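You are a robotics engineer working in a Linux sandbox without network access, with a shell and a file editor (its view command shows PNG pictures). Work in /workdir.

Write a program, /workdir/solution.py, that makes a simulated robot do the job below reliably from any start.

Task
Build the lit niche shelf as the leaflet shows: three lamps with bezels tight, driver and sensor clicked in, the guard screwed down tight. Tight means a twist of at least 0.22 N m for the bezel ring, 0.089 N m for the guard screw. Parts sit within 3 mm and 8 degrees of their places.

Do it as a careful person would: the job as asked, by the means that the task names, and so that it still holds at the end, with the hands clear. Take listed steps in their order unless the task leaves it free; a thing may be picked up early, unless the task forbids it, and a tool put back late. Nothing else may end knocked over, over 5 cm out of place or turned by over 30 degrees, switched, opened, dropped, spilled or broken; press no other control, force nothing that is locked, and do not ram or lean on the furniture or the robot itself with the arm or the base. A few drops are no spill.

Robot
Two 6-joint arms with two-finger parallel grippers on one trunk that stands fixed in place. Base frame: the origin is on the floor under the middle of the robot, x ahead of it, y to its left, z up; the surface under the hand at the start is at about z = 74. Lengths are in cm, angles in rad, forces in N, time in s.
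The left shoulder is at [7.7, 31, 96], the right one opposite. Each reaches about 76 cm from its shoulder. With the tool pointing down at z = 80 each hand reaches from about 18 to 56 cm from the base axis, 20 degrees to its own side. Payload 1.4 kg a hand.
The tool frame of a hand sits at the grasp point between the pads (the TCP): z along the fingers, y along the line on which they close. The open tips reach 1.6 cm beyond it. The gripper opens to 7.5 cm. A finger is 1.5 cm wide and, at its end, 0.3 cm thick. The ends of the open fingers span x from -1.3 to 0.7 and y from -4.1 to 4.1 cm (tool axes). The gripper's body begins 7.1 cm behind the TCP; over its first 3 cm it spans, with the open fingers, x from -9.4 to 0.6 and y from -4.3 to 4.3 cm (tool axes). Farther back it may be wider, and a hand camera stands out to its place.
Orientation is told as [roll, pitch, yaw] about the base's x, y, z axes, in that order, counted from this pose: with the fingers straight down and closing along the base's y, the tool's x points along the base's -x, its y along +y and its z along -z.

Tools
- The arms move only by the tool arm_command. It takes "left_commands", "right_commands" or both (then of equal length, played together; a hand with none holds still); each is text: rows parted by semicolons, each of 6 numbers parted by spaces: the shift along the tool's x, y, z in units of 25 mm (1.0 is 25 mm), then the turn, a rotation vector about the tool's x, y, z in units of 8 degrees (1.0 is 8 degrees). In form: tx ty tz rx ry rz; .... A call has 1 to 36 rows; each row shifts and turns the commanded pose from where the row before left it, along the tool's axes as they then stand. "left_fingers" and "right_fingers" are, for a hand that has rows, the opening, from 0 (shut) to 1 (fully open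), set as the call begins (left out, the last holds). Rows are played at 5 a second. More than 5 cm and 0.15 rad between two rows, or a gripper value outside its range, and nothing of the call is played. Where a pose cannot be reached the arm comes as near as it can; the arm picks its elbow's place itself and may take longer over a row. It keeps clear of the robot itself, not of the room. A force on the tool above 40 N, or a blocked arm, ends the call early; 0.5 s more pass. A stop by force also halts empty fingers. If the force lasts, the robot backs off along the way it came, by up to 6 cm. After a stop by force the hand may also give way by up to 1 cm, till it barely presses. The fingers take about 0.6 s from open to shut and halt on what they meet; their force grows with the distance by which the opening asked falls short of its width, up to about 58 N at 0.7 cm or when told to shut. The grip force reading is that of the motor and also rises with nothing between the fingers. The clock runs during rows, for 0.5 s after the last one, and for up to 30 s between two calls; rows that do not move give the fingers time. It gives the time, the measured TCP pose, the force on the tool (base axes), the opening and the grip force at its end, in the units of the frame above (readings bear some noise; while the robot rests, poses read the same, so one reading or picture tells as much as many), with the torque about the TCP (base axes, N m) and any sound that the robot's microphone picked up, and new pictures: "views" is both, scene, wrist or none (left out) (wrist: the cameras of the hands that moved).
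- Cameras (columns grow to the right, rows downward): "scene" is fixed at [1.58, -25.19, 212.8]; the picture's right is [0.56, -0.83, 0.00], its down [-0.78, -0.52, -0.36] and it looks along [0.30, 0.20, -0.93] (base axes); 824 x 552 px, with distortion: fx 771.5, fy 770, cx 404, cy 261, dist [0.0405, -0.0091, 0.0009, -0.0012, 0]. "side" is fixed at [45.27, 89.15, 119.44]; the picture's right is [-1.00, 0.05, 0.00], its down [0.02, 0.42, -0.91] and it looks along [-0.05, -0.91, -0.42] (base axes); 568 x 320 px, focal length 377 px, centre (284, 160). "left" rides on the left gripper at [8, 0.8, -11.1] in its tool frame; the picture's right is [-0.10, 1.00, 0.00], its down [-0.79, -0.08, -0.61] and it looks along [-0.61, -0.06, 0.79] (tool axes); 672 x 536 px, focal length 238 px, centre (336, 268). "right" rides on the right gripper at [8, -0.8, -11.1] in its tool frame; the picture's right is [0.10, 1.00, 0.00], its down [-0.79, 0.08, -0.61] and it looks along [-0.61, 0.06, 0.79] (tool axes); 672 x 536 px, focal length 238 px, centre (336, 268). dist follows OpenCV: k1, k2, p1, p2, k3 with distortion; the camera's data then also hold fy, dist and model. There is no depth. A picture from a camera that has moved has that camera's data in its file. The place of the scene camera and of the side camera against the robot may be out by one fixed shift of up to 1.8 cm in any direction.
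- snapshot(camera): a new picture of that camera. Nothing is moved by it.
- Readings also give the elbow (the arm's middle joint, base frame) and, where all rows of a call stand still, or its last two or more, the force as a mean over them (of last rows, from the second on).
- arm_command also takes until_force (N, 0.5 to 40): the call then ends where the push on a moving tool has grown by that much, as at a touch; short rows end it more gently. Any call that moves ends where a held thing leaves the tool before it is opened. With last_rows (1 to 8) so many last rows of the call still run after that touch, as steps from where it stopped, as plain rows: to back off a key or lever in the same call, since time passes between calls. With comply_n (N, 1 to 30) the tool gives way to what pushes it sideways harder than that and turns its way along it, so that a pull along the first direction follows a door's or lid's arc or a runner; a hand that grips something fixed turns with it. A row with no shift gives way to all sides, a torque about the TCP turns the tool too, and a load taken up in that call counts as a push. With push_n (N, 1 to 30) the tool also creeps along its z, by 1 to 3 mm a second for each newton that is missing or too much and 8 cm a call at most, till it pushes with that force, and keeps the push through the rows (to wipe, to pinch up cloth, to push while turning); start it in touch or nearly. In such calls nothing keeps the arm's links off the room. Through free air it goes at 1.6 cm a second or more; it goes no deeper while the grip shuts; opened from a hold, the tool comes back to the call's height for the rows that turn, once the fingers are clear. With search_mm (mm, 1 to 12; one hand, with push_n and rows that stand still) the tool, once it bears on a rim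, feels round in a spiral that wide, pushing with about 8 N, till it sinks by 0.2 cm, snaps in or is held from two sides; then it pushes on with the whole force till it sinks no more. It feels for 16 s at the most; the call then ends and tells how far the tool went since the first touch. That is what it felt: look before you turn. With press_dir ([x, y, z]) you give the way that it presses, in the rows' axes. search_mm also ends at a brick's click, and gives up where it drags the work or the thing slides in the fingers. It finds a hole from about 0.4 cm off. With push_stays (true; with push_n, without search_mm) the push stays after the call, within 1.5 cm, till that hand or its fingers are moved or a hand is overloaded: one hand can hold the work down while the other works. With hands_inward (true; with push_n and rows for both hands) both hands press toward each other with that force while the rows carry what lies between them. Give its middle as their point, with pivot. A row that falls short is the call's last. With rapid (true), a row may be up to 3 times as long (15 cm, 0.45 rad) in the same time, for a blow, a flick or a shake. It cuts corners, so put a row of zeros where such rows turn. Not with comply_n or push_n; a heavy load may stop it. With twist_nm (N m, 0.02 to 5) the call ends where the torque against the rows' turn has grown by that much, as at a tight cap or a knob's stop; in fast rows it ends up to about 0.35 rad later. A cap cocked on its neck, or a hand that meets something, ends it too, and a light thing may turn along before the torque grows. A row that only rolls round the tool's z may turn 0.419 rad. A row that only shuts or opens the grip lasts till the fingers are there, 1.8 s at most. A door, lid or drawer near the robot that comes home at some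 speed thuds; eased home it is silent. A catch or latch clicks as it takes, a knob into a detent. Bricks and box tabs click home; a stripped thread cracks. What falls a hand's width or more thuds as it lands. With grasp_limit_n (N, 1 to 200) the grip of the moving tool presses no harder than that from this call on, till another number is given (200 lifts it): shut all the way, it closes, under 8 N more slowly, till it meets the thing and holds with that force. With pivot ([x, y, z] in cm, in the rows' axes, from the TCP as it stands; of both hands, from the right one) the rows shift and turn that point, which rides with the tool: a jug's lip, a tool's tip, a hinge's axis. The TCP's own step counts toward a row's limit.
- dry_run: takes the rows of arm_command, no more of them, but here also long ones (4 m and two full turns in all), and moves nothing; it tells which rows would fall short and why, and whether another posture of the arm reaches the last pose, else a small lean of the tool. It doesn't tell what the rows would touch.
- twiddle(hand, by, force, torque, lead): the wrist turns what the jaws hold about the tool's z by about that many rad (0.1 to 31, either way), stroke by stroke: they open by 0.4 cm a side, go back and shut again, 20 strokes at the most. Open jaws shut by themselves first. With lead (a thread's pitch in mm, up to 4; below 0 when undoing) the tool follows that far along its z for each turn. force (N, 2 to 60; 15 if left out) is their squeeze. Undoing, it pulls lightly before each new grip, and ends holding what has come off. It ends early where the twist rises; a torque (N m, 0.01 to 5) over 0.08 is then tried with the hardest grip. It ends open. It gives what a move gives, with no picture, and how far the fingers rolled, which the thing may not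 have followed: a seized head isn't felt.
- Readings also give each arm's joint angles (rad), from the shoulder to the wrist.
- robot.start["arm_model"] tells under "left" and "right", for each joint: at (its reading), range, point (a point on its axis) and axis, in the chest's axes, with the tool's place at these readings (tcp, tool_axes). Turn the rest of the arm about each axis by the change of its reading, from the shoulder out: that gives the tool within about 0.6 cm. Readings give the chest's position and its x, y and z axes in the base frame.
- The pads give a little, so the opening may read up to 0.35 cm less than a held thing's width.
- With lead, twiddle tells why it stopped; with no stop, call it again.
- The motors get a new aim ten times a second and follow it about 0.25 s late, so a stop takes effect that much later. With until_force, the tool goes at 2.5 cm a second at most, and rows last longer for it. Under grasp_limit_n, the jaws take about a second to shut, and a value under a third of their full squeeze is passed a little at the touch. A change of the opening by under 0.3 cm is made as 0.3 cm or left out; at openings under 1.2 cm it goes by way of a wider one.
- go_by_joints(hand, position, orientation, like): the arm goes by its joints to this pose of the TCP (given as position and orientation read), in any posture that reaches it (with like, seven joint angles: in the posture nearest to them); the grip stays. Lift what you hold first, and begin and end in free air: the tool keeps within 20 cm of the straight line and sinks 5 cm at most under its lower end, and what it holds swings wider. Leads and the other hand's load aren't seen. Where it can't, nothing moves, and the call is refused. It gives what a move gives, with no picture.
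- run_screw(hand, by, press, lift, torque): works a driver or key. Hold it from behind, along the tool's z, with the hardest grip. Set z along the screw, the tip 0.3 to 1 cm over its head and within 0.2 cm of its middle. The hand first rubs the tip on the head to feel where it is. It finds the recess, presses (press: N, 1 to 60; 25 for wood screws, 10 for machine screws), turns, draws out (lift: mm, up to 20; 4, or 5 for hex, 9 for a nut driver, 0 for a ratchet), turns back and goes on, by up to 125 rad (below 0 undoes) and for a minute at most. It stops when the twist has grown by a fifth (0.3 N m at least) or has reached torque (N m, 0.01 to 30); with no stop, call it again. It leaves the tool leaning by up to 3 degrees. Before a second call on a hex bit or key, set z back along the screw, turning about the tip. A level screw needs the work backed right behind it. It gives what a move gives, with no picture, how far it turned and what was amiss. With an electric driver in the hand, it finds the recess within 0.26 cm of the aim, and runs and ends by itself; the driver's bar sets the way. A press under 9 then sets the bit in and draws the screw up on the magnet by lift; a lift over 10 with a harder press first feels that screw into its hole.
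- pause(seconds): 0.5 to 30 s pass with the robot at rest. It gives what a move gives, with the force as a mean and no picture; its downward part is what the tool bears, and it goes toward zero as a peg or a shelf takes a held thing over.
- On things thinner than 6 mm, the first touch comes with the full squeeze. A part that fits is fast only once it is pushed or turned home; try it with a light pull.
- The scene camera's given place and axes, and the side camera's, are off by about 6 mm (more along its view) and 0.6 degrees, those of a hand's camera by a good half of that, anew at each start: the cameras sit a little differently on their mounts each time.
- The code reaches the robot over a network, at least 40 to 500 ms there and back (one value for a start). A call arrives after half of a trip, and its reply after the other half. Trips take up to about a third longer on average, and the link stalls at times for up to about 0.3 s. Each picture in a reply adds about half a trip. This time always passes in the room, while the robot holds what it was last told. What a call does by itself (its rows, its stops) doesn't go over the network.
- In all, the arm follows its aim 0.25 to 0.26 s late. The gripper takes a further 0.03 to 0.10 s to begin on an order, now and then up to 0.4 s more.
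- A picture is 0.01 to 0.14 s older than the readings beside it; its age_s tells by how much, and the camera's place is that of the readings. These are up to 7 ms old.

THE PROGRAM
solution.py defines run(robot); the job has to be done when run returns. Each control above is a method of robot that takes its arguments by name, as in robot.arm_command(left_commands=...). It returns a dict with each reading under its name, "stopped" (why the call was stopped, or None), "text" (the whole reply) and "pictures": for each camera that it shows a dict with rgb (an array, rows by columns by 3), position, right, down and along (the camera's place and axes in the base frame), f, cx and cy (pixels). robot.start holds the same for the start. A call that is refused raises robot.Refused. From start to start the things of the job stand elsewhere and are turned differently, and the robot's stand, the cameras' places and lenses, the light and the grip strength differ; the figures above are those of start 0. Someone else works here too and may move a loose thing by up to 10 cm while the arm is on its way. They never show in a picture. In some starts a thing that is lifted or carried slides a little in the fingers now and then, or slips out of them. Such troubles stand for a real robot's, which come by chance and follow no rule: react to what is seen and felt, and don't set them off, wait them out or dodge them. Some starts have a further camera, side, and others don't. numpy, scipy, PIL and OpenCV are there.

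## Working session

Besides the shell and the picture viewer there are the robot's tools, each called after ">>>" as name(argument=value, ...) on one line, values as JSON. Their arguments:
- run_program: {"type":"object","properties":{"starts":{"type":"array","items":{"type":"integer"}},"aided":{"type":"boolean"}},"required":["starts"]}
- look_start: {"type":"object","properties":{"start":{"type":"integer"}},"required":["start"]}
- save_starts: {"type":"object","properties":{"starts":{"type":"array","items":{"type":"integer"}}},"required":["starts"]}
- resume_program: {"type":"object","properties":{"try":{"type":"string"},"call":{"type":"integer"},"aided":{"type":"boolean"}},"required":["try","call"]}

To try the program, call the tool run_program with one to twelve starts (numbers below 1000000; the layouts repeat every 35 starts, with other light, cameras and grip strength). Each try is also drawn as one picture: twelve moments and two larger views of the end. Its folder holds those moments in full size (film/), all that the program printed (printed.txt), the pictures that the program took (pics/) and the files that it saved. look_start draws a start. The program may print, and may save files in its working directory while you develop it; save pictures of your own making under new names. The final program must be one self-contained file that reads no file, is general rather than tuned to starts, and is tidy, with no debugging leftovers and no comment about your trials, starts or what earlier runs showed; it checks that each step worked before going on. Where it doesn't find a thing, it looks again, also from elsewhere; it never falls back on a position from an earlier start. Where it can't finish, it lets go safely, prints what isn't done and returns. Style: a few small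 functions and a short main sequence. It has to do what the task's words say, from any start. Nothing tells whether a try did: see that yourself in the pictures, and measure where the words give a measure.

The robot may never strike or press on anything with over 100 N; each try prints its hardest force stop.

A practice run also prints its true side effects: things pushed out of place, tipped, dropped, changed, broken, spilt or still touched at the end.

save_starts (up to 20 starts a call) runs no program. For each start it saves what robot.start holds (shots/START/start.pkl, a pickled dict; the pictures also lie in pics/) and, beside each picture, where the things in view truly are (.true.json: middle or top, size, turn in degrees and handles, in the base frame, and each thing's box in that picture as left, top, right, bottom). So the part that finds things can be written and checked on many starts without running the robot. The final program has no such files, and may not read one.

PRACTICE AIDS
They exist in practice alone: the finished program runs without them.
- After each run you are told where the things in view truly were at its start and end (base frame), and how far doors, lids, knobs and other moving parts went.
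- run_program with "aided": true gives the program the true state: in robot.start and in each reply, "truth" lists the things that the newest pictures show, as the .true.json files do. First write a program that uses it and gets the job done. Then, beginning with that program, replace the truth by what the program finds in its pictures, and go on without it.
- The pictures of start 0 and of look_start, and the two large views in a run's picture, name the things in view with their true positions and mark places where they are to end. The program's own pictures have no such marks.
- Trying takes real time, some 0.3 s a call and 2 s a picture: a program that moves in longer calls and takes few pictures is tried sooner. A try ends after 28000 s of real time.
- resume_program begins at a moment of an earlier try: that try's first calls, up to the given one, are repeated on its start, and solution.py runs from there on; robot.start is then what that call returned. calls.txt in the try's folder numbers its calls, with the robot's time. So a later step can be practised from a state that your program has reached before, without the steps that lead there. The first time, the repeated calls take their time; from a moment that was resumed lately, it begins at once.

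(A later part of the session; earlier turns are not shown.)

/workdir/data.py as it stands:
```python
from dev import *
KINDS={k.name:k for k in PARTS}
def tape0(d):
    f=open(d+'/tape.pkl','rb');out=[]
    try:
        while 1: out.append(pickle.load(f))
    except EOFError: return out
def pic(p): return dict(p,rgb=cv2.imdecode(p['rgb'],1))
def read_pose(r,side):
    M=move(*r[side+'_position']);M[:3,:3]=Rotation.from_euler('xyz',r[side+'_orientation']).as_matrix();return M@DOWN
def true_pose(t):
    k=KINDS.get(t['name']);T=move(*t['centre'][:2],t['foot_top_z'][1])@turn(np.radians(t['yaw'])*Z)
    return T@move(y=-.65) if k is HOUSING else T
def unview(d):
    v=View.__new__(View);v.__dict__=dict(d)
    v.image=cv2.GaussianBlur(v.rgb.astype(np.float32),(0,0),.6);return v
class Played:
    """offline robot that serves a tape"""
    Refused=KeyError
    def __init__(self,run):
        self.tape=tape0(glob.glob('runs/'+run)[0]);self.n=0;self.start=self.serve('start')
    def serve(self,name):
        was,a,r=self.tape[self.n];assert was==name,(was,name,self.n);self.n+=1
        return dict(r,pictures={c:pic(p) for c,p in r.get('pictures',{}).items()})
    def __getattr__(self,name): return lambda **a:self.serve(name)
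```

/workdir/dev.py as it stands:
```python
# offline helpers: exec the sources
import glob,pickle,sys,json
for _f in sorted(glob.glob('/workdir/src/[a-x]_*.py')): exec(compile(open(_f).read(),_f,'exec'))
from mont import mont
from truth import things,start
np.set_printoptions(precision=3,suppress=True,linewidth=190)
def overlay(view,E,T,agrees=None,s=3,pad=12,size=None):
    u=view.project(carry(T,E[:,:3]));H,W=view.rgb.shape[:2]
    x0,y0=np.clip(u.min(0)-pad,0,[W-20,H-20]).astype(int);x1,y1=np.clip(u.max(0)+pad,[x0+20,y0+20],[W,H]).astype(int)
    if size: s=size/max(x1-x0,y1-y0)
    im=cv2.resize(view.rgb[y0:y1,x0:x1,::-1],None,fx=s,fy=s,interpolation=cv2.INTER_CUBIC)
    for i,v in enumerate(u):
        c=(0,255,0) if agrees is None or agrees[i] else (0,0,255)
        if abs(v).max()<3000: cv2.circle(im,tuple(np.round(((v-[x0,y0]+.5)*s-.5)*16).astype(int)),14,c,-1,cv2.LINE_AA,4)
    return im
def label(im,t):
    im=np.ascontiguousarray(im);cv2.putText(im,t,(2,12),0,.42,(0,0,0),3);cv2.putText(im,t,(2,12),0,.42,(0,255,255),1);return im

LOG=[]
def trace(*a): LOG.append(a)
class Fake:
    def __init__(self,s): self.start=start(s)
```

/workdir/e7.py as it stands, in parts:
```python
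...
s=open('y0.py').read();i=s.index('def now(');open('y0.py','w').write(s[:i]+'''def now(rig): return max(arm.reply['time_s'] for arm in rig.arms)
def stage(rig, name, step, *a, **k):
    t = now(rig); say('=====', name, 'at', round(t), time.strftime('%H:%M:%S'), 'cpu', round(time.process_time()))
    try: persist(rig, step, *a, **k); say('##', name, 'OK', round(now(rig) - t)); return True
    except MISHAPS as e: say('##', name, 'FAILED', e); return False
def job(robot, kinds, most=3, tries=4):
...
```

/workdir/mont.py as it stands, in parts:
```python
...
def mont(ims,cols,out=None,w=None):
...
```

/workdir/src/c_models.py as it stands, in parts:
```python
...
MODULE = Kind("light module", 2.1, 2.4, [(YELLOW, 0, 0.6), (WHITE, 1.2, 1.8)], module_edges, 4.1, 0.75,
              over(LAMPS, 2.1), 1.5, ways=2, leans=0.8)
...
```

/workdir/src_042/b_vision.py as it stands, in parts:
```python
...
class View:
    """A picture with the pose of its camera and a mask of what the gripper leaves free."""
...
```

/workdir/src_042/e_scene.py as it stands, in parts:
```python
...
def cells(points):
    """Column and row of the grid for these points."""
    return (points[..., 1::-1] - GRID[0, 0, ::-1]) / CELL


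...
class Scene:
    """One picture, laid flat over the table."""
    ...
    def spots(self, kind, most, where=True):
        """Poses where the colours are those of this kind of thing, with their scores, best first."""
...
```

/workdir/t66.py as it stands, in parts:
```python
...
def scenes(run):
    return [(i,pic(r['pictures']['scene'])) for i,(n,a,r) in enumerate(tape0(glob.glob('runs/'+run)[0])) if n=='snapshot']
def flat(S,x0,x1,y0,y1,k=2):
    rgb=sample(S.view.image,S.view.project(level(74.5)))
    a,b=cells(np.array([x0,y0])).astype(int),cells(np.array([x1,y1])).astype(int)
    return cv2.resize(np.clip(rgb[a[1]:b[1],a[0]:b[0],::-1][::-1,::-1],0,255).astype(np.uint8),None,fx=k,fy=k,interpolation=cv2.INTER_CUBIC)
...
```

```bash
cd /workdir; cat src/f_rig.py; cat debug.py
```

```text
# ---------------------------------------------------------------- both arms and what is known of the table

class Rig:
    """The arms, the shelf and the parts. A Kalman filter over the arms' errors and the shelf's place
    ties the arms and the cameras together."""

    def __init__(self, robot):
        self.robot = robot
        self.arms = [Arm(robot, side) for side in SIDES]
        self.state = np.r_[USUAL_ERRORS, USUAL_ERRORS, 0, 0, 0]
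        self.doubt = block_diag(*[arm.first_doubt() for arm in self.arms], np.eye(3))
        self.scene_shift = np.zeros(3)
        self.fitted = []        # parts on the shelf, with their poses in its frame
        self.loose = []         # what the scene camera takes for parts, the likeliest first
        self.strays = []        # parts that were let go somewhere and should be looked for there first
        self.misses = []        # poses of the tool at which a grasp has failed
        self.corners = []       # places beside which a tray has been pushed away
        self.edge = self.trays = self.clutter = self.bare = None

    @property
    def shelf(self):
        return move(*self.state[-3:-1], SHELF_TOP) @ turn(self.state[-1] * Z)

    def put_shelf(self, T, shift, angle):
        self.state[-3:] = *T[:2, 3], yaw_of(T)
        self.doubt[-3:], self.doubt[:, -3:] = 0, 0
        self.doubt[-3:, -3:] = np.diag([shift, shift, angle]) ** 2

    def set_state(self, state):
        self.state = state
        for arm, errors in zip(self.arms, state[:-3].reshape(2, -1)):
            arm.set_errors(errors)

    def learn(self, arm, seen, vagueness):
        """Take in that this arm's camera sees the shelf at the pose `seen`."""
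        relative, before = inv(arm.pose) @ seen, self.state
        noise = (vagueness * np.diag([0.08, 0.08, 0.08, 0.004, 0.004, 0.002])) ** 2
        self.doubt += np.diag(([0.001] * 6 + [0.04] * 3 + [0] * 2) * 2 + [0.1, 0.1, 0.005]) ** 2

        def miss(state):
            self.set_state(state)
            return step_of(relative @ inv(self.shelf) @ arm.pose)

        state = before
        for _ in range(2):
            r = miss(state)
            H = np.array([(r - miss(state + 1e-5 * e)) / 1e-5 for e in np.eye(len(state))]).T
            gain = self.doubt @ H.T @ np.linalg.inv(H @ self.doubt @ H.T + noise)
            state = before + gain @ (r + H @ (state - before))
        self.doubt = self.doubt - gain @ H @ self.doubt
        trace("learn", arm.side, miss(before) * [10, 10, 10, 57, 57, 57], miss(state) * [10, 10, 10, 57, 57, 57])
        self.set_state(state)

    def shelf_edges(self, eye):
        """The edges of the shelf and of the parts on it, as far as they are in sight."""
        edges = SHELF_EDGES
        for part in self.fitted:
            if part.kind is not SCREW:
                edges = unhidden(edges, eye, part.pose, part.kind.half, part.kind.radius + 0.15)
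                edges = np.r_[edges, placed(part.pose, part.kind.edges(carry(inv(part.pose), eye)))]
        return edges

    def find_shelf(self, view, reach, angle):
        """The shelf as this picture shows it, searched within this many cm and rad of where it was."""
        step = max(0.12, reach / 14)
        poses = np.concatenate([shifted(self.shelf @ turn(a * Z), span(reach, step), span(reach, step))
                                for a in span(angle, 0.03)])
        scores = edge_scores(view, self.shelf_edges(carry(inv(self.shelf), view.eye))[::3], poses, 1.5 + reach / 3)
        spread = [reach / 3] * 3 + [angle / 3] * 3
        fits = [Fit(view, self.shelf_edges, self.shelf, spread, (8, 6, 4, 3, 2, 2) if reach > 1.5 else (4, 3, 2), poses[k])
                for k in np.argsort(-scores)[:1 + 5 * (reach > 1.5)]]
        return max(fits, key=lambda fit: fit.score)

    def sight_shelf(self, arm, view, covered=None):
        """Learn from this picture of the arm's camera; gives the shelf's pose as that picture shows it."""
        view, covered = copy(view), Part(arm.load.kind, arm.pose @ arm.load.pose) if arm.load else covered
        if covered:
            view.free = view.free.copy()
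            view.hide(carry(covered.pose, covered.kind.outline()), 4)
        for reach, angle, share, count in ((1.2, 0.03, 0.45, 35), (3, 0.12, 0.55, 60)):
            fit = self.find_shelf(view, reach, angle)
            trace("shelf", reach, fit.count, round(fit.share, 2))
            if fit.share > share and fit.count > count:
                relative = inv(arm.pose) @ fit.pose
                if norm((fit.pose - self.shelf)[:2, 3]) > 0.7 and self.trays:
                    self.put_shelf(fit.pose, 0.5, 0.03)
                self.learn(arm, fit.pose, max(1, 140 / fit.count))
                return arm.pose @ relative
        raise Trouble("the shelf is not where it was")

    def nearest(self, point):
        return min(self.arms, key=lambda arm: norm(point[:2] - arm.shoulder))

    def use(self, arm):
        """Have the other arm stand aside."""
        for other in self.arms:
            if other is not arm:
                other.park()
        return arm

    def scene(self):
        self.use(None)
        view = View(self.robot.snapshot(camera="scene")["pictures"]["scene"])
        view.pose[:3, 3] += self.scene_shift
        for arm in self.arms:
            for points in arm.outline():
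                view.hide(points)
        return Scene(view)

    def study_shelf(self, swings=(0.0, -0.7, 0.7)):
        for arm in self.arms:
            for swing in swings:
                self.use(arm).travel(arm.viewpoint(self.shelf[:3, 3], swing * arm.sign, 8), width=OPEN)
                self.sight_shelf(arm, arm.look())

    def calibrate(self):
        """Find the shelf and the table, and learn the arms' and the cameras' errors."""
        for arm in self.arms:
            arm.calibrate_camera(self.robot.start["pictures"][arm.side])
        scene = self.scene()
        seen, edge = scene.shelf(self.shelf_edges), scene.table_edge()
        self.put_shelf(seen, 1.5, 0.015)
        self.study_shelf()
        self.scene_shift = (self.shelf - seen)[:3, 3]
        self.edge, *self.trays = [move(*self.scene_shift) @ T for T in [edge] + scene.trays(edge, seen)]

    def refind_shelf(self):
        seen = self.scene().shelf(self.shelf_edges, self.shelf)
        if norm(step_of(inv(self.shelf) @ seen) * [1, 1, 0, 0, 0, 15]) > 1.2:
            self.put_shelf(seen, 1.0, 0.02)
            self.study_shelf()

    def wanted(self, kind):
        return len(kind.seats) - sum(part.kind is kind for part in self.fitted)

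    def on_shelf(self):
        return [Part(SHELF, self.shelf)] + [Part(part.kind, self.shelf @ part.pose) for part in self.fitted]

    def surface(self, point):
        """The height of what lies under a point: shelf, tray or table."""
        if gap(self.shelf, SHELF.half, point) == 0:
            return SHELF_TOP
        return TRAY_TOP if any(gap(T, TRAY, point) < 0.3 for T in self.trays) else TABLE

    def sweep(self):
        """The table as the hands' cameras show it from above."""
        for arm in self.arms:
            for x, y in ((10, 18), (32, 18), (32, 42), (10, 42)):
                self.use(arm).travel(arm.viewpoint(carry(self.edge, [x, y * arm.sign, 0]), 0, 14), width=OPEN)
                yield Scene(arm.look())

    def survey(self, closely=False):
        """See where the loose parts may be and what else stands on the table."""
        scene, found = self.scene(), []
        shelf, *fitted = self.on_shelf()
        where = (carry(inv(self.edge), level(TABLE))[..., 0] > 0.5) & (FROM_SHOULDER < 77)
        for part in fitted:
            where &= part.distance(GRID) > 0.8
        for each in self.sweep() if closely else [scene]:
            for kind in filter(self.wanted, PARTS):
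                for score, T in each.spots(kind, self.wanted(kind) + (12 if kind is SCREW else 2), where):
                    height = 0.5 if kind is SCREW else kind.height
                    T[:3, 3] = on_level(each.view, T[:3, 3], self.surface(T[:3, 3]) + height)
                    surface = self.surface(T[:3, 3])
                    found.append((score / (3 if surface == SHELF_TOP else 1.5 if surface > TABLE and kind is SCREW else 1), Part(kind, T)))
        self.loose = []
        for _, part in sorted(found, key=lambda each: -each[0]):
            if all(other.kind is not part.kind or other.distance(part.middle) > 0.5 for other in self.loose):
                self.loose.append(part)
        self.clutter = scene.clutter() * where * (shelf.distance(GRID) > 2.5)
        self.bare = where & (likeness(scene.tones, SHADED) > 0.3) & scene.free

    def likely(self):
        return [part for kind in PARTS for part in [p for p in self.loose if p.kind is kind][:self.wanted(kind)]]


# ---- development only
import os, pickle, time, traceback
np.set_printoptions(precision=1, suppress=True, linewidth=200)
_out = open('out.txt', 'w'); _n = [0]; _calls = [0]; QUIET = set(); REPLAY = None; RIG = []; LIMIT = [4200]
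def say(*a): print(f'{_calls[0]:4d}', *a, file=_out, flush=True)
def keep(name, obj):
    _n[0] += 1
    pickle.dump(obj, open(f'k{_n[0]:03d}_{name}.pkl', 'wb'))
def trace(what, *a):
    if what == 'send':
        r = a[0].reply
        extra = [l for l in r['text'].split('\n') if not l.startswith(('left_', 'right_', 'chest', 'time_s', 'stops so far')) and 'joints allow' not in l]
        if extra: say('   !', r['time_s'], a[0].side, extra)
    elif what == 'picture':
        name, arm, view, part = a
        d = dict(view.__dict__, image=None, rgb=cv2.imencode('.png', view.rgb, [cv2.IMWRITE_PNG_COMPRESSION, 1])[1], free=cv2.imencode('.png', view.free.astype(np.uint8))[1])
        pickle.dump(dict(view=d, hand=arm.pose, width=arm.width, side=arm.side, kind=part.kind.name, pose=part.pose, truth=arm.reply.get('truth'), shelf=RIG[0].shelf), open(f'p{_calls[0]:04d}_{name}_{part.kind.name.split()[-1]}.pkl', 'wb'))
    elif what in QUIET: pass
    elif what.startswith('TROUBLE') and not isinstance(a[0], Trouble): say('   TROUBLE Error', traceback.format_exc())
    else: say('  ', what, *a)
class Tape:
    def __init__(self, robot):
        self.robot, self.file, self.old = robot, open('tape.pkl', 'wb'), []
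        self.Refused = getattr(robot, 'Refused', Exception)
        if REPLAY:
            f = open(REPLAY[0] + '/tape.pkl', 'rb')
            try:
                while len(self.old) <= REPLAY[1]: self.old.append(pickle.load(f))
            except EOFError: pass
        self.start = self.serve('start', {})
    def serve(self, name, args):
        if self.old:
            was, old_args, reply = self.old.pop(0)
            assert was == name, (was, name, _calls[0])
            pickle.dump((was, old_args, reply), self.file); self.file.flush()
            for cam, p in reply.get('pictures', {}).items():
                p['rgb'] = cv2.imdecode(p['rgb'], 1)
            return reply
        reply = self.robot.start if name == 'start' else getattr(self.robot, name)(**args)
        light = dict(reply, pictures={c: dict(p, rgb=cv2.imencode('.png', p['rgb'], [cv2.IMWRITE_PNG_COMPRESSION, 1])[1]) for c, p in reply.get('pictures', {}).items()})
        pickle.dump((name, args, light), self.file); self.file.flush()
        return reply
    def __getattr__(self, name):
        def call(**args):
            reply = self.serve(name, args); _calls[0] += 1
            if reply.get('time_s', 0) > LIMIT[0]: raise KeyError('time limit')
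            return reply
        return call
```

```bash
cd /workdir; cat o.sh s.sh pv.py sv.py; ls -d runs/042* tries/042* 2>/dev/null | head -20
```

```text
#!/bin/bash
# o.sh run_start from to [exclude regex]: print out.txt of runs/<run>_start<n>, e.g. o.sh 036_1 48 200
d=/workdir/runs/${1%_*}_start${1#*_}; awk -v n=${2:-0} -v m=${3:-99999} '(($1+0>=n)&&($1+0<=m))||(m==99999 && !($1~/^[0-9]+$/))' $d/out.txt | grep -v "${4:-learn\|shelf 1.2\|stops so far}" | sed 's/  */ /g; s/\[ /[/g; s/ \]/]/g' | cut -c1-${5:-170}
#!/bin/bash
# s.sh runprefix [exclude regex] [width]: summary of stages and troubles
for d in $(ls -d /workdir/runs/$1* | sort -t t -k3 -n); do echo -n "-${d##*start}- "; grep -h '##\|TROUBLE\|Error\|  !' $d/out.txt | grep -v "${2:-heard: snap\|torque grew\|stops so far}" | sed 's/  */ /g; s/the commanded pose is now the measured one//; s/stopped in row [0-9]* ([a-z]* hand)://; s/hand out of reach, approached as far as the arm can/REACH/' | cut -c1-${3:-130} | awk '/ OK /{printf "%s:%s ", $3, $5; n=1; next} {if(n)print ""; n=0; print} END{if(n)print ""}' | sed 's/## //g'; done
# pv.py runprefix pattern[,pattern] cols size [half-window px] : crops round the part of the kept pictures
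from data import *
import os
KINDS['shelf']=SHELF
def load(f):
    d=pickle.load(open(f,'rb'));v=dict(d['view']);v['rgb']=cv2.imdecode(v['rgb'],1);v['free']=cv2.imdecode(v['free'],0).astype(np.float32)
    d['view']=unview(v);d['kind']=KINDS[d['kind']];d['name']=f.split('/')[1].split('start')[1]+':'+os.path.basename(f)[1:-4].lstrip('0');return d
def files(run,pats): return sorted(f for p in pats.split(',') for f in glob.glob(f'runs/{run}/p*{p}*.pkl'))
def crop(d,size,half,T=None,dots=True):
    v=d['view'];T=d['pose'] if T is None else T;u=v.project(carry(T,-d['kind'].height/3*Z)).astype(int);u=np.clip(u,0,[671,535])
    c=np.pad(v.rgb,((half,half),(half,half),(0,0)))[u[1]:u[1]+2*half,u[0]:u[0]+2*half,::-1];k=size/2/half
    im=cv2.resize(c,None,fx=k,fy=k,interpolation=cv2.INTER_CUBIC);px=lambda P:((v.project(carry(T,P))-u+half+.5)*k*16-8).astype(np.int32)
    if dots and d['kind'] is SCREW:
        for pts in np.split(SCREW.outline(),2): cv2.polylines(im,[cv2.convexHull(px(pts))],True,(0,255,0),1,cv2.LINE_AA,4)
    elif dots:
        for p in px(d['kind'].edges(carry(inv(T),v.eye))[:,:3]): cv2.circle(im,tuple(map(int,p)),12,(0,255,0),-1,cv2.LINE_AA,4)
    return label(im,d['name'])
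def true_of(d,kind=None,near=None):
    kind=kind or d['kind'];near=d['pose'][:3,3] if near is None else near
    ts=[t for t in d['truth'] or [] if t['name'].endswith(kind.name)]
    return min(ts,key=lambda t:norm(np.array(t['centre'])-near)) if ts else None
if __name__=='__main__':
    a=sys.argv;mont([crop(load(f),int(a[4]),int(a[5]) if len(a)>5 else 70,dots=len(a)<7) for f in files(a[1],a[2])],int(a[3]),'v/a.png')
# sv.py run call,call.. : whole kept pictures with shelf edges
from pv import *
ims=[]
for spec in sys.argv[1:]:
    run,calls=spec.split(':');r,s=run.split('_')
    for c in calls.split(','):
        d=load(glob.glob(f'runs/{r}_start{s}/p{int(c):04d}_*')[0]);v=d['view']
        im=v.rgb[...,::-1].copy();im[v.free==0]//=2
        for u in v.project(carry(d['shelf'],SHELF_EDGES[:,:3])):
            if abs(u).max()<2000: cv2.circle(im,tuple(u.round().astype(int).tolist()),1,(0,255,0),-1)
        ims.append(label(cv2.resize(im[:460],None,fx=.75,fy=.75,interpolation=cv2.INTER_AREA),d['name']))
mont(ims,3,'v/a.png')
runs/042_start0
runs/042_start11
runs/042_start13
runs/042_start15
runs/042_start19
runs/042_start20
runs/042_start22
runs/042_start24
runs/042_start31
runs/042_start34
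runs/042_start5
runs/042_start7
```

```bash
cd /workdir; cat src/e_scene.py
```

```text
# ---------------------------------------------------------------- the table as the scene camera shows it

CELL = 0.25
GRID = np.stack(np.meshgrid(np.arange(8, 86, CELL), np.arange(-68, 68, CELL), indexing="ij"), -1)
FROM_SHOULDER = norm(abs(GRID) - [6, 30])
TRAY, TRAY_TOP, TRAYS_APART = (14.65, 12.85), TABLE + 0.9, 63
# The wooden holders on the left and the right tray: middle of the top, half sides, radius.
SENSOR_CUP = (-1.5, -8.1, 1.2)
HOLDERS = ([((-9.2, y, 1.5), (0, 0), 3.1) for y in (-9, 0, 9)] + [((1.3, y, 0.9), (1.2, 1.7), 0) for y in (-9, 0, 9)],
           [((-1.8, y, 0.9), (2.2, 0.4), 0) for y in (3.3, 8.7)]
           + [(SENSOR_CUP, (0, 0), 1.3), ((11.4, -9.2, 0.5), (1.15, 2.9), 0)])


def level(z, points=GRID):
    return np.concatenate([points, np.full(points.shape[:-1] + (1,), z)], -1)


def cells(points):
    """Column and row of the grid for these points."""
    return (points[..., 1::-1] - GRID[0, 0, ::-1]) / CELL


def disc(radius):
    return cv2.getStructuringElement(cv2.MORPH_ELLIPSE, (2 * round(radius / CELL) + 1,) * 2)


def tone(rgb, wood):
    """Lightness, blueness and greenness over those of the table's wood."""
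    r, g, b = np.moveaxis(np.log((rgb + 8) / (wood + 8)), -1, 0)
    return np.stack([g, b - r, g - (r + b) / 2], -1).astype(np.float32)


def likeness(tones, colour):
    return np.exp(-(((tones[..., :2] - colour[:2]) / colour[2:]) ** 2).sum(-1)).astype(np.float32)


def peaks(scores, apart, least, most):
    """Row and column of the highest places that lie this many cells apart, best first."""
    scores, found = scores.copy(), []
    while len(found) < most and scores.max() > least:
        found.append(np.unravel_index(np.argmax(scores), scores.shape))
        cv2.circle(scores, (int(found[-1][1]), int(found[-1][0])), int(apart), 0, -1)
    return found


def on_level(view, point, z):
    """Where the line of sight through this point meets a height."""
    return view.eye + (point - view.eye) * (z - view.eye[2]) / (point[2] - view.eye[2])


def tray_scores(lightness, shown, yaw):
    """How well a tray with this turn fits each cell, by the step or the thin shadow along its edges."""
    spin = cv2.getRotationMatrix2D(cells(np.array([45.0, 0])).tolist(), -np.degrees(yaw), 1)
    turned, shown = (cv2.warpAffine(image, spin, image.shape[::-1]) for image in (lightness, shown))
    n, m, score = round(TRAY[0] / CELL), round(TRAY[1] / CELL), 0
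    for axis, along, off in ((0, (2 * m, 1), n), (1, (1, 2 * n), m)):
        for way in (-1, 1):
            inside, outside = np.roll(turned, 2 * way, axis), np.roll(turned, -2 * way, axis)
            line_like = np.clip(np.minimum(inside, outside) - turned, -0.02, 0.06)
            step_like = np.clip(outside - inside, -0.02, 0.1)
            score = score + np.roll(cv2.blur((line_like + 0.3 * step_like) * shown, along), -way * off, axis)
    return cv2.warpAffine(score, cv2.invertAffineTransform(spin), score.shape[::-1])


class Scene:
    """One picture, laid flat over the table."""
    LEVEL = 76.6

    def __init__(self, view):
        self.view = view
        pixels = view.project(level(self.LEVEL))
        rgb, self.free = sample(view.image, pixels), sample(view.free, pixels) > 0.9
        warm = self.free & (gap(move(52), (17, 55), GRID) == 0) & (abs(rgb[..., 2] / (rgb[..., 0] + 1) - 0.68) < 0.14)
        self.wood = np.median(rgb[warm & (rgb[..., 1] > np.percentile(rgb[warm, 1], 25))], 0)
        self.tones = tone(rgb, self.wood)

    def clutter(self):
        """Where something other than wood stands."""
        odd = ((self.tones[..., 1] > 0.2) | (self.tones[..., 0] < -0.7)) & self.free
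        return cv2.morphologyEx(odd.astype(np.uint8), cv2.MORPH_OPEN, disc(0.75))

    def specks(self):
        """How much each cell looks like a small bit of metal that lies alone on wood."""
        around = [(cv2.medianBlur(np.clip(100 * self.tones[..., k] + 128, 0, 255).astype(np.uint8), 13) - 128.0) / 100
                  for k in (0, 1)]
        lighter, bluer = self.tones[..., 0] - around[0], self.tones[..., 1] - np.maximum(around[1], -0.03)
        metal = cv2.GaussianBlur(np.maximum(bluer, 0) + 0.25 * abs(lighter) * (bluer > 0.02), (0, 0), 1.2)
        ring = cv2.circle(np.zeros((19, 19)), (9, 9), 6, 1, 2)
        bare = cv2.erode((self.free & (self.clutter() == 0) & (around[0] > -0.65)).astype(np.uint8), disc(1.0))
        return (metal - 3 * cv2.filter2D(metal, -1, ring / ring.sum())) * bare

    def spots(self, kind, most, where=True):
        """Poses where the colours are those of this kind of thing, with their scores, best first."""
        if kind is SCREW:
            scores = 6 * self.specks() * where
            return [(scores[at], move(*GRID[at], self.LEVEL)) for at in peaks(scores, 1.0 / CELL, 0.2, most)]
        size = max(kind.half) + kind.radius + 2
        local = np.stack(np.meshgrid(span(size, CELL), span(size, CELL), indexing="ij"), -1)
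        yaws = np.arange(0, PI, 0.08) if any(kind.half) else [0.0]
        maps = [(likeness(self.tones, colour) * self.free, inner, outer) for colour, inner, outer in kind.looks]
        scores = np.ones((len(yaws),) + self.free.shape, np.float32)
        for score, yaw in zip(scores, yaws):
            distance = gap(turn(yaw * Z), kind.half, local)
            for like, inner, outer in maps:
                zone = ((distance >= inner) & (distance <= outer)).astype(np.float32)
                seen = cv2.filter2D(self.free.astype(np.float32), -1, zone / zone.sum())
                score *= np.maximum(cv2.filter2D(like, -1, zone / zone.sum()), 0) / np.maximum(seen, 0.7)
        best = scores.max(0) ** (1 / len(maps)) * where
        return [(best[at], move(*GRID[at], self.LEVEL) @ turn(yaws[np.argmax(scores[:, at[0], at[1]])] * Z))
                for at in peaks(best, (1.5 * kind.radius + 1.2 * max(kind.half)) / CELL, 0.15, most)]

    def search(self, edges, poses, blur, spread):
        """The best fit of a flat model near the best of these poses."""
        scores = np.concatenate([edge_scores(self.view, edges, some, blur) for some in np.array_split(poses, 20)])
        best = poses[np.argmax(scores)]
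        return Fit(self.view, lambda eye: edges, best, [spread, spread, 0.01, 1e-4, 1e-4, 0.03], (3, 2, 2))

    def shelf(self, model, last=None):
        """The shelf's pose, for a model of its edges: where it was seen last, or wherever its colour shows."""
        spots = [T @ turn(a * Z) @ move(z=SHELF_TOP - self.LEVEL) for _, T in self.spots(SHELF, 1) for a in (0, PI)]
        for guesses in filter(len, ([last] * (last is not None), spots)):
            poses = [shifted(T @ turn(a * Z), span(2.4, 0.3), span(2.4, 0.3)) for T in guesses for a in span(0.16, 0.04)]
            fit = self.search(model(1000 * Z)[::2], np.concatenate(poses), 1.5, 1.0)
            trace("scene shelf", fit.share)
            if fit.share > (0.45 if guesses is spots else 0.55):
                return fit.pose
        raise Trouble("the shelf is not in sight")

    def table_edge(self):
        """A pose on the table's near edge, with x pointing over the table."""
        poses = np.concatenate([shifted(move(25, 0, TABLE) @ turn(a * Z), span(14, 0.4), [0]) for a in span(0.075, 0.015)])
        strips = [np.c_[np.full(56, x), span(55, 2)[:56], np.zeros(56)] for x in (-2, -0.6, 0.6, 2)]
        pixels = self.view.project(np.array([carry_all(poses, strip) for strip in strips]))
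        wooden = likeness(tone(sample(self.view.image, pixels), self.wood), TABLE_WOOD)
        rise = (wooden[2:].mean(0) - wooden[:2].mean(0)) * (sample(self.view.free, pixels).min(0) > 0.9)
        return poses[np.argmax(rise.sum(1))]

    def trays(self, edge, shelf):
        """The two trays, which stand left and right of the shelf behind the table's edge."""
        pixels, yaws = self.view.project(level(TRAY_TOP)), span(0.14, 0.0175)
        lightness = tone(sample(self.view.image, pixels), self.wood)[..., 0]
        shown = (sample(self.view.free, pixels) > 0.9) & (gap(shelf, SHELF.half, GRID) > 2.0)
        scores = np.array([tray_scores(lightness, cv2.erode(shown.astype(np.uint8), disc(0.5)), yaw) for yaw in yaws])
        best = scores.max(0) + (gap(edge @ move(TRAY[0] + 7), (4, 50), GRID) == 0)
        with_partner = best + np.roll(cv2.dilate(best, np.ones((round(8 / CELL),) * 2)), round(TRAYS_APART / CELL), 1)
        left = peaks(with_partner * (GRID[..., 1] > 10), 1, 0, 1)[0]
        right = peaks(best * (gap(move(*GRID[left]) @ move(y=-TRAYS_APART), (4, 4), GRID) == 0), 1, 0, 1)[0]
        return [move(*GRID[at], TRAY_TOP) @ turn(yaws[np.argmax(scores[:, at[0], at[1]])] * Z) for at in (left, right)]
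```

```bash
cd /workdir; ./s.sh 042 "heard: snap\|torque grew\|stops so far" 110 2>&1 | cut -c1-260 | awk '/^-/{p=($1=="-13-"||$1=="-31-"||$1=="-34-")} p' | head -70
```

```text
-13- shelf:88 
 62 ! 174.1 left [' the held thing left the tool; ']
 62 TROUBLE the left arm was stopped:  the held thing left the tool; 
housing0:114 housing1:76 housing2:76 module0:58 module1:67 
 223 TROUBLE no loose light module is in sight
 255 TROUBLE no loose light module is in sight
 287 TROUBLE no loose light module is in sight
 319 TROUBLE no loose light module is in sight
 325 module2 FAILED no loose light module is in sight
diffuser0:62 diffuser1:71 ring0:92 fix:194 ring1:65 fix:205 sensor0:147 fix:39 driver0:76 fix:37 guard0:76 screw0:142 
 828 TROUBLE the fingers met something beside the guard screw
 871 TROUBLE the fingers met something beside the guard screw
 890 TROUBLE the fingers met something beside the guard screw
 954 TROUBLE the fingers met something beside the guard screw
 960 screw1 FAILED the fingers met something beside the guard screw
fix:394 
-31- shelf:76 housing0:64 housing1:66 housing2:54 module0:61 module1:60 
 227 TROUBLE no loose light module is in sight
 273 TROUBLE no loose light module is in sight
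 313 TROUBLE no loose light module is in sight
module2:491 diffuser0:84 diffuser1:105 diffuser2:56 ring0:51 fix:156 ring1:58 fix:165 ring2:127 fix:167 sensor0:122 fix:28 driver0:60 fix:30 guard0:53 screw0:74 
1094 ! 2381.7 right ['heard: thud']
1095 ! 2382.8 right ['heard: thud']
1096 TROUBLE the guard screw does not sit right
1122 ! 2439.8 left [' the force on the tool passed its limit at 40 N (the readings are from after the stop); '
1122 TROUBLE the left arm was stopped:  the force on the tool passed its limit at 40 N (the readings are from 
1364 TROUBLE no loose guard screw is in sight
1458 TROUBLE no hand reaches far enough
1464 screw1 FAILED no hand reaches far enough
fix:398 
-34- shelf:135 housing0:70 housing1:71 housing2:60 
 163 ! 406.6 left ['heard: thud, thud']
 163 TROUBLE the fingers did not get the light module
module0:95 module1:62 
 257 TROUBLE no loose light module is in sight
 295 TROUBLE no loose light module is in sight
 335 TROUBLE no loose light module is in sight
 375 TROUBLE no loose light module is in sight
 381 module2 FAILED no loose light module is in sight
diffuser0:93 
 473 ! 1157.3 left [' the force on the tool passed its limit at 40 N (the readings are from after the stop); '
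 473 TROUBLE the left arm was stopped:  the force on the tool passed its limit at 40 N (the readings are from 
diffuser1:208 ring0:59 fix:160 
 654 TROUBLE the bezel ring is not where it was
 715 TROUBLE the bezel ring does not go in
 785 TROUBLE the bezel ring does not go in
 848 TROUBLE the bezel ring does not go in
 850 TROUBLE in recovery there is no place for the bezel ring
 852 TROUBLE in recovery there is no place for the bezel ring
 854 TROUBLE in recovery there is no place for the bezel ring
 854 ring1 FAILED the bezel ring does not go in
 857 ! 2043.6 right ['heard: thud, thud']
sensor0:57 fix:31 driver0:58 fix:32 guard0:61 
1027 TROUBLE the fingers did not get the guard screw
1046 TROUBLE the fingers met something beside the guard screw
1064 TROUBLE the fingers met something beside the guard screw
1146 TROUBLE the fingers did not get the guard screw
1152 screw0 FAILED the fingers did not get the guard screw
1318 TROUBLE the guard screw does not go in
1375 TROUBLE the guard screw does not sit right
1449 TROUBLE the fingers did not get the guard screw
screw1:1034 fix:331 
```

```bash
cd /workdir; ./o.sh 042_13 160 225 "learn\|shelf 1.2\|rehearse\|stops so far" 150 | tail -32; echo; ./o.sh 042_31 170 400 "learn\|shelf 1.2\|rehearse\|stops so far" 150 | grep -v "off seat\|load" | head -60
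```

```text
 161 load True 0.99 70 [0.3 0. -4.6 -0.8 -1.7 1.3]
 163 load False 1.0 70 [0. -0.1 -0.1 0.2 0. 0.1]
 164 off seat [0.5 0.2 1.9] [-0. 0.2 0.1]
 165 load False 0.86 61 [0.1 0. 0. 0.2 0.1 0.1]
 165 off seat [-0.6 -0.3 2.] [-0.2 0.3 -0.2]
 169 track light module 0.91 [-0. -0.1 0.] tilt 0.0
 169 check light module [-0.2 -0.8 0.] 0.42705685211245736 [0.1 -0.2 -0.4]
 169 ## module0 OK 58
 169 ===== module1 at 460 05:06:29 cpu 33
 174 examine light module left [41.9 27.2 76.1] 0.98 [0.1 -0.2 0.1] tilt 0.0
 174 plan light module [42. 27. 77.4] tilt 0.0 left direct 0.0 best 0.0 take 0.0 hand tilt 0.0 None
 176 track light module 1.0 [0. 0. 0.] tilt 0.0
 179 track light module 0.93 [-0. -0.1 0.] tilt 0.0
 180 lowered [-0. -0.1 -0.5 -0. 0. 0.2]
 182 shut 4.07 28.6
 185 load False 0.81 58 [-1. -0.1 -0.4 0.2 -0.1 0.1]
 189 load False 0.87 62 [0.2 -0. -0.5 0.4 -0.3 0.1]
 190 off seat [0.3 -1.2 0.5] [-0.1 0. 0.1]
 191 load False 0.93 66 [0.2 0. -0.1 0.2 0.1 0.1]
 191 off seat [-0.2 -1.1 0.8] [-0.1 0.1 0.1]
 195 track light module 0.95 [-0. -0.1 0.] tilt 0.0
 195 check light module [-0.1 -0.6 0.] 0.1367767084811078 [0.1 0.2 0.4]
 195 ## module1 OK 67
 195 ===== module2 at 527 05:07:29 cpu 39
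 200 examine light module right [37.7 -28.4 76.1] 0.25 [0.3 0.7 -0.3] tilt 8.0
 223 examine light module right [38. -27.6 76.1] 0.26 [0.1 -0.2 -0.7] tilt 6.0
 223 TROUBLE no loose light module is in sight

 179 track light module 0.94 [-0. 0. -0.] tilt 0.0
 179 check light module [-0.1 0.3 0.] -0.18637878225007398 [-0. 0.1 -0.1]
 179 ## module1 OK 60
 179 ===== module2 at 422 05:06:56 cpu 33
 184 examine light module right [43.8 -24. 76.1] 0.22 [1. -0.2 -0.9] tilt 15.0
 207 examine light module right [44.5 -26. 76.1] 0.27 [-0. 1.5 -0.5] tilt 5.0
 209 examine light module right [44.2 -14.6 76.1] 0.39 [1.7 -2.3 -1.6] tilt 49.0
 213 examine light module left [57.1 20. 75.2] 0.48 [0.8 2. 1.1] tilt 12.0
 215 examine light module left [60.9 20.8 75.2] 0.49 [-2.6 1.2 0.9] tilt 12.0
 219 examine light module right [38.4 -4.5 78.] 0.99 [-0.2 -0.3 -0.3] tilt 0.0
 223 examine light module left [38.6 4.6 78.] 0.89 [-0.4 0.3 -0.3] tilt 0.0
 227 examine light module right [35.5 -5. 78.] 0.94 [2.6 0.1 -0.4] tilt 0.0
 227 TROUBLE no loose light module is in sight
 233 scene shelf 0.8655913978494624
 236 examine light module right [43.8 -24. 76.1] 0.23 [0.6 -0.7 -0.2] tilt 8.0
 259 examine light module right [44.5 -24.3 76.1] 0.24 [0.4 -0. -1.2] tilt 9.0
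 261 examine light module right [44.2 -14.4 76.1] 0.4 [0.3 -1.3 -0.3] tilt 51.0
 263 examine light module right [38.4 -4.5 78.] 0.97 [-0.2 -0.3 -0.3] tilt 0.0
 265 examine light module right [44.2 -21.4 76.1] 0.3 [-0.8 0.2 -1.3] tilt 38.0
 269 examine light module left [38.7 4.7 78.] 0.9 [-0.4 0.3 -0.3] tilt 0.0
 273 examine light module right [35.5 -5. 78.] 0.93 [2.6 0.2 -0.3] tilt 0.0
 273 TROUBLE no loose light module is in sight
 279 scene shelf 0.8655913978494624
 282 examine light module right [43.8 -24. 76.1] 0.24 [1. -0.5 -0.8] tilt 0.0
 305 examine light module right [44.5 -24.3 76.1] 0.22 [0.3 0. -0.9] tilt 13.0
 307 examine light module right [44. -14.4 76.1] 0.36 [1.1 -2.6 -1.4] tilt 42.0
 309 examine light module right [38.4 -4.5 78.] 0.97 [-0.2 -0.4 -0.3] tilt 0.0
 313 examine light module left [38.6 4.7 78.] 0.91 [-0.4 0.4 -0.3] tilt 0.0
 313 TROUBLE no loose light module is in sight
 319 scene shelf 0.8629032258064516
 322 examine light module right [43.8 -24. 76.1] 0.25 [1.1 -0.4 -1.] tilt 8.0
 345 examine light module right [44.5 -24.3 76.1] 0.23 [0.3 -0. -0.9] tilt 8.0
 347 examine light module right [44. -14.3 76.1] 0.38 [1.3 -2.9 -0.7] tilt 49.0
 351 examine light module left [48.4 50.1 75.2] 0.85 [-0.6 -0.6 0.4] tilt 31.0
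 351 plan light module [48. 50.1 76.7] tilt 31.0 left direct 4.3 best 4.3 take 0.7 hand tilt 11.0 None
 353 track light module 0.82 [-0. 0. -0.2] tilt 31.0
 356 track light module 0.82 [0.2 -0.2 -0.1] tilt 30.0
 357 lowered [-0.5 1.2 3.2 0.1 -0.4 0.1]
 360 shut 4.1 25.8
 381 track light module 0.89 [0. -0.2 -0.1] tilt 0.0
 381 check light module [0.3 -1. 0.] -0.511372012524447 [0. -0. -1.2]
 381 ## module2 OK 491
 381 ===== diffuser0 at 913 05:14:28 cpu 131
 386 examine diffuser left [60.1 22. 74.6] 1.0 [-0.4 -0.3 0.5] tilt 12.0
 386 plan diffuser [59.7 21.5 75.7] tilt 12.0 left direct 3.6 best 3.6 take 0.8 hand tilt 18.0 None
 388 track diffuser 0.95 [0. -0.1 0.] tilt 12.0
 391 track diffuser 0.94 [0. -0. -0.1] tilt 12.0
 392 lowered [-0.6 -2.2 0.8 0.1 0.1 0.]
 394 shut 4.75 29.8
```

```bash
cd /workdir; cat t66.py data.py | head -90; cat truth.py | head -30
```

```text
from pv import *
def scenes(run):
    return [(i,pic(r['pictures']['scene'])) for i,(n,a,r) in enumerate(tape0(glob.glob('runs/'+run)[0])) if n=='snapshot']
def flat(S,x0,x1,y0,y1,k=2):
    rgb=sample(S.view.image,S.view.project(level(74.5)))
    a,b=cells(np.array([x0,y0])).astype(int),cells(np.array([x1,y1])).astype(int)
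    return cv2.resize(np.clip(rgb[a[1]:b[1],a[0]:b[0],::-1][::-1,::-1],0,255).astype(np.uint8),None,fx=k,fy=k,interpolation=cv2.INTER_CUBIC)
if __name__=='__main__':
    ims=[]
    sc=scenes('041_start34');print([i for i,_ in sc][:8])
    for i,p in (sc[0],sc[3]): ims.append(label(flat(Scene(View(p)),25,75,-50,25,1.8),f'34:{i}'))
    sc=scenes('041_start20');i,p=[s for s in sc if s[0]>520][0];S=Scene(View(p))
    sp=6*S.specks()
    for at in peaks(sp,4,0.1,22): print(GRID[at],round(float(sp[at]),2),end='; ')
    near=norm(GRID-[69.5,-24])<3;print('\nnear',sp[near].max(),GRID[near][sp[near].argmax()],S.free[near].mean(),S.clutter()[near].mean())
    ims.append(label(flat(S,60,80,-35,-12,5),f'20:{i}'))
    mont(ims,2,'v/a.png')
from dev import *
KINDS={k.name:k for k in PARTS}
def tape0(d):
    f=open(d+'/tape.pkl','rb');out=[]
    try:
        while 1: out.append(pickle.load(f))
    except EOFError: return out
def pic(p): return dict(p,rgb=cv2.imdecode(p['rgb'],1))
def read_pose(r,side):
    M=move(*r[side+'_position']);M[:3,:3]=Rotation.from_euler('xyz',r[side+'_orientation']).as_matrix();return M@DOWN
def true_pose(t):
    k=KINDS.get(t['name']);T=move(*t['centre'][:2],t['foot_top_z'][1])@turn(np.radians(t['yaw'])*Z)
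    return T@move(y=-.65) if k is HOUSING else T
def unview(d):
    v=View.__new__(View);v.__dict__=dict(d)
    v.image=cv2.GaussianBlur(v.rgb.astype(np.float32),(0,0),.6);return v
class Played:
    """offline robot that serves a tape"""
    Refused=KeyError
    def __init__(self,run):
        self.tape=tape0(glob.glob('runs/'+run)[0]);self.n=0;self.start=self.serve('start')
    def serve(self,name):
        was,a,r=self.tape[self.n];assert was==name,(was,name,self.n);self.n+=1
        return dict(r,pictures={c:pic(p) for c,p in r.get('pictures',{}).items()})
    def __getattr__(self,name): return lambda **a:self.serve(name)
import json,glob,pickle
def things(s):
    out={}
    for f in sorted(glob.glob(f'shots/{s}/pics/*.true.json')):
        for t in json.load(open(f))['things']:
            out[(t['name'],tuple(t.get('centre',t.get('top'))))]=t
    return list(out.values())
def start(s): return pickle.load(open(f'shots/{s}/start.pkl','rb'))
```

```bash
cd /workdir; cat > t75.py <<'E'
from t66 import *
ims=[]
for run,call,box in (('042_start13',196,(22,62,28,66)),('042_start31',180,(25,65,28,66)),('042_start34',100,(15,55,22,66))):
    sc=scenes(run);i,p=min(sc,key=lambda s:abs(s[0]-call));S=Scene(View(p))
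    ims.append(label(flat(S,*box,2.6),f'{run[9:]}:{i}'))
    print(run,i,[(round(float(s),2),T[:2,3].round(0).tolist()) for s,T in S.spots(MODULE,6)])
    ok=S.free.astype(np.uint8)*255
    a,b=cells(np.array([box[0],box[2]])).astype(int),cells(np.array([box[1],box[3]])).astype(int)
    m=cv2.resize(ok[a[1]:b[1],a[0]:b[0]][::-1,::-1],ims[-1].shape[1::-1]);ims[-1][m<128]//=2
mont(ims,3,'v/a.png')
E
rm -f v/a.png; python3 t75.py; ./o.sh 042_34 0 165 "learn\|shelf 1.2\|rehearse\|stops so far\|off seat\|load\|check\|housing" 170 | tail -32
```

```text
042_start13 198 [(0.79, [36.0, -5.0]), (0.77, [36.0, 5.0]), (0.36, [37.0, -28.0])]
042_start31 182 [(0.77, [39.0, -3.0]), (0.71, [39.0, 7.0]), (0.32, [44.0, -24.0])]
042_start34 101 [(0.76, [53.0, 38.0]), (0.72, [53.0, 26.0]), (0.57, [34.0, 49.0]), (0.35, [50.0, -30.0])]
 0 camera right 0.9662162162162162 [-0.1 0.1 -0.2 0. 0. 0.]
 3 scene shelf 0.7170731707317073
 5 shelf 3 288 0.92
 17 ===== shelf at 42 05:00:49 cpu 4
 17 goal [38. 0.3 76.8] 1.5707963267948966 from [56.1 -3.9 76.8] -0.25821002096134793
 22 examine light module left [40. 14.6 75.2] 0.99 [0.6 -0.2 -0.2] tilt 0.0
 22 plan light module [40.6 14.4 76.2] tilt 0.0 left direct inf best 4.0 take 0.0 hand tilt 0.0 (array([33.8, 50. , 76.4]), np.float64(0.0))
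 24 track light module 0.99 [-0. 0. 0.] tilt 0.0
 27 track light module 0.98 [0. 0. -0.] tilt 0.0
 28 lowered [0.9 -0.8 -0. -0.1 0.2 0.1]
 30 shut 4.09 27.4
 39 plan shelf [56.1 -3.9 76.8] tilt 0.0 right direct 4.8 best 4.8 take 2.0 hand tilt 24.0 None
 44 lowered [-0.2 1.1 3.7 0.1 -0.2 -0.3]
 48 shut 4.65 43.4
 49 lifted 2.1678345 4.65 [0.1, -0.6, -9.2] [-0.1 0.1 1.9]
 51 set down [0. 0. 0.5 -0. 0. -0.]
 70 ## shelf OK 135
 81 lowered [0.2 -0.2 -0. -0.1 0.1 0.2]
 83 shut 4.87 26.3
 109 lowered [1. 1.2 0.3 0. -0.2 0.1]
 111 shut 4.79 26.3
 137 lowered [0.4 0.2 1.8 -0.3 -0.2 0.2]
 139 shut 4.79 26.8
 151 ===== module0 at 377 05:08:58 cpu 28
 156 examine light module left [33.9 50.1 74.9] 0.99 [0.1 -0.1 -1.4] tilt 0.0
 156 plan light module [33.9 50. 74.7] tilt 0.0 left direct 32.3 best 22.6 take 15.5 hand tilt 30.0 (array([42. , 48.8, 76.4]), np.float64(0.0))
 158 track light module 1.0 [-0.3 0. 0.] tilt 0.0
 160 track light module 0.99 [0.1 -0.1 -0.1] tilt 0.0
 161 lowered [0.3 0.6 2.8 0.1 0. 0.1]
 163 ! 406.6 left ['heard: thud, thud']
 163 shut 0.0 0.9
 163 TROUBLE the fingers did not get the light module
```

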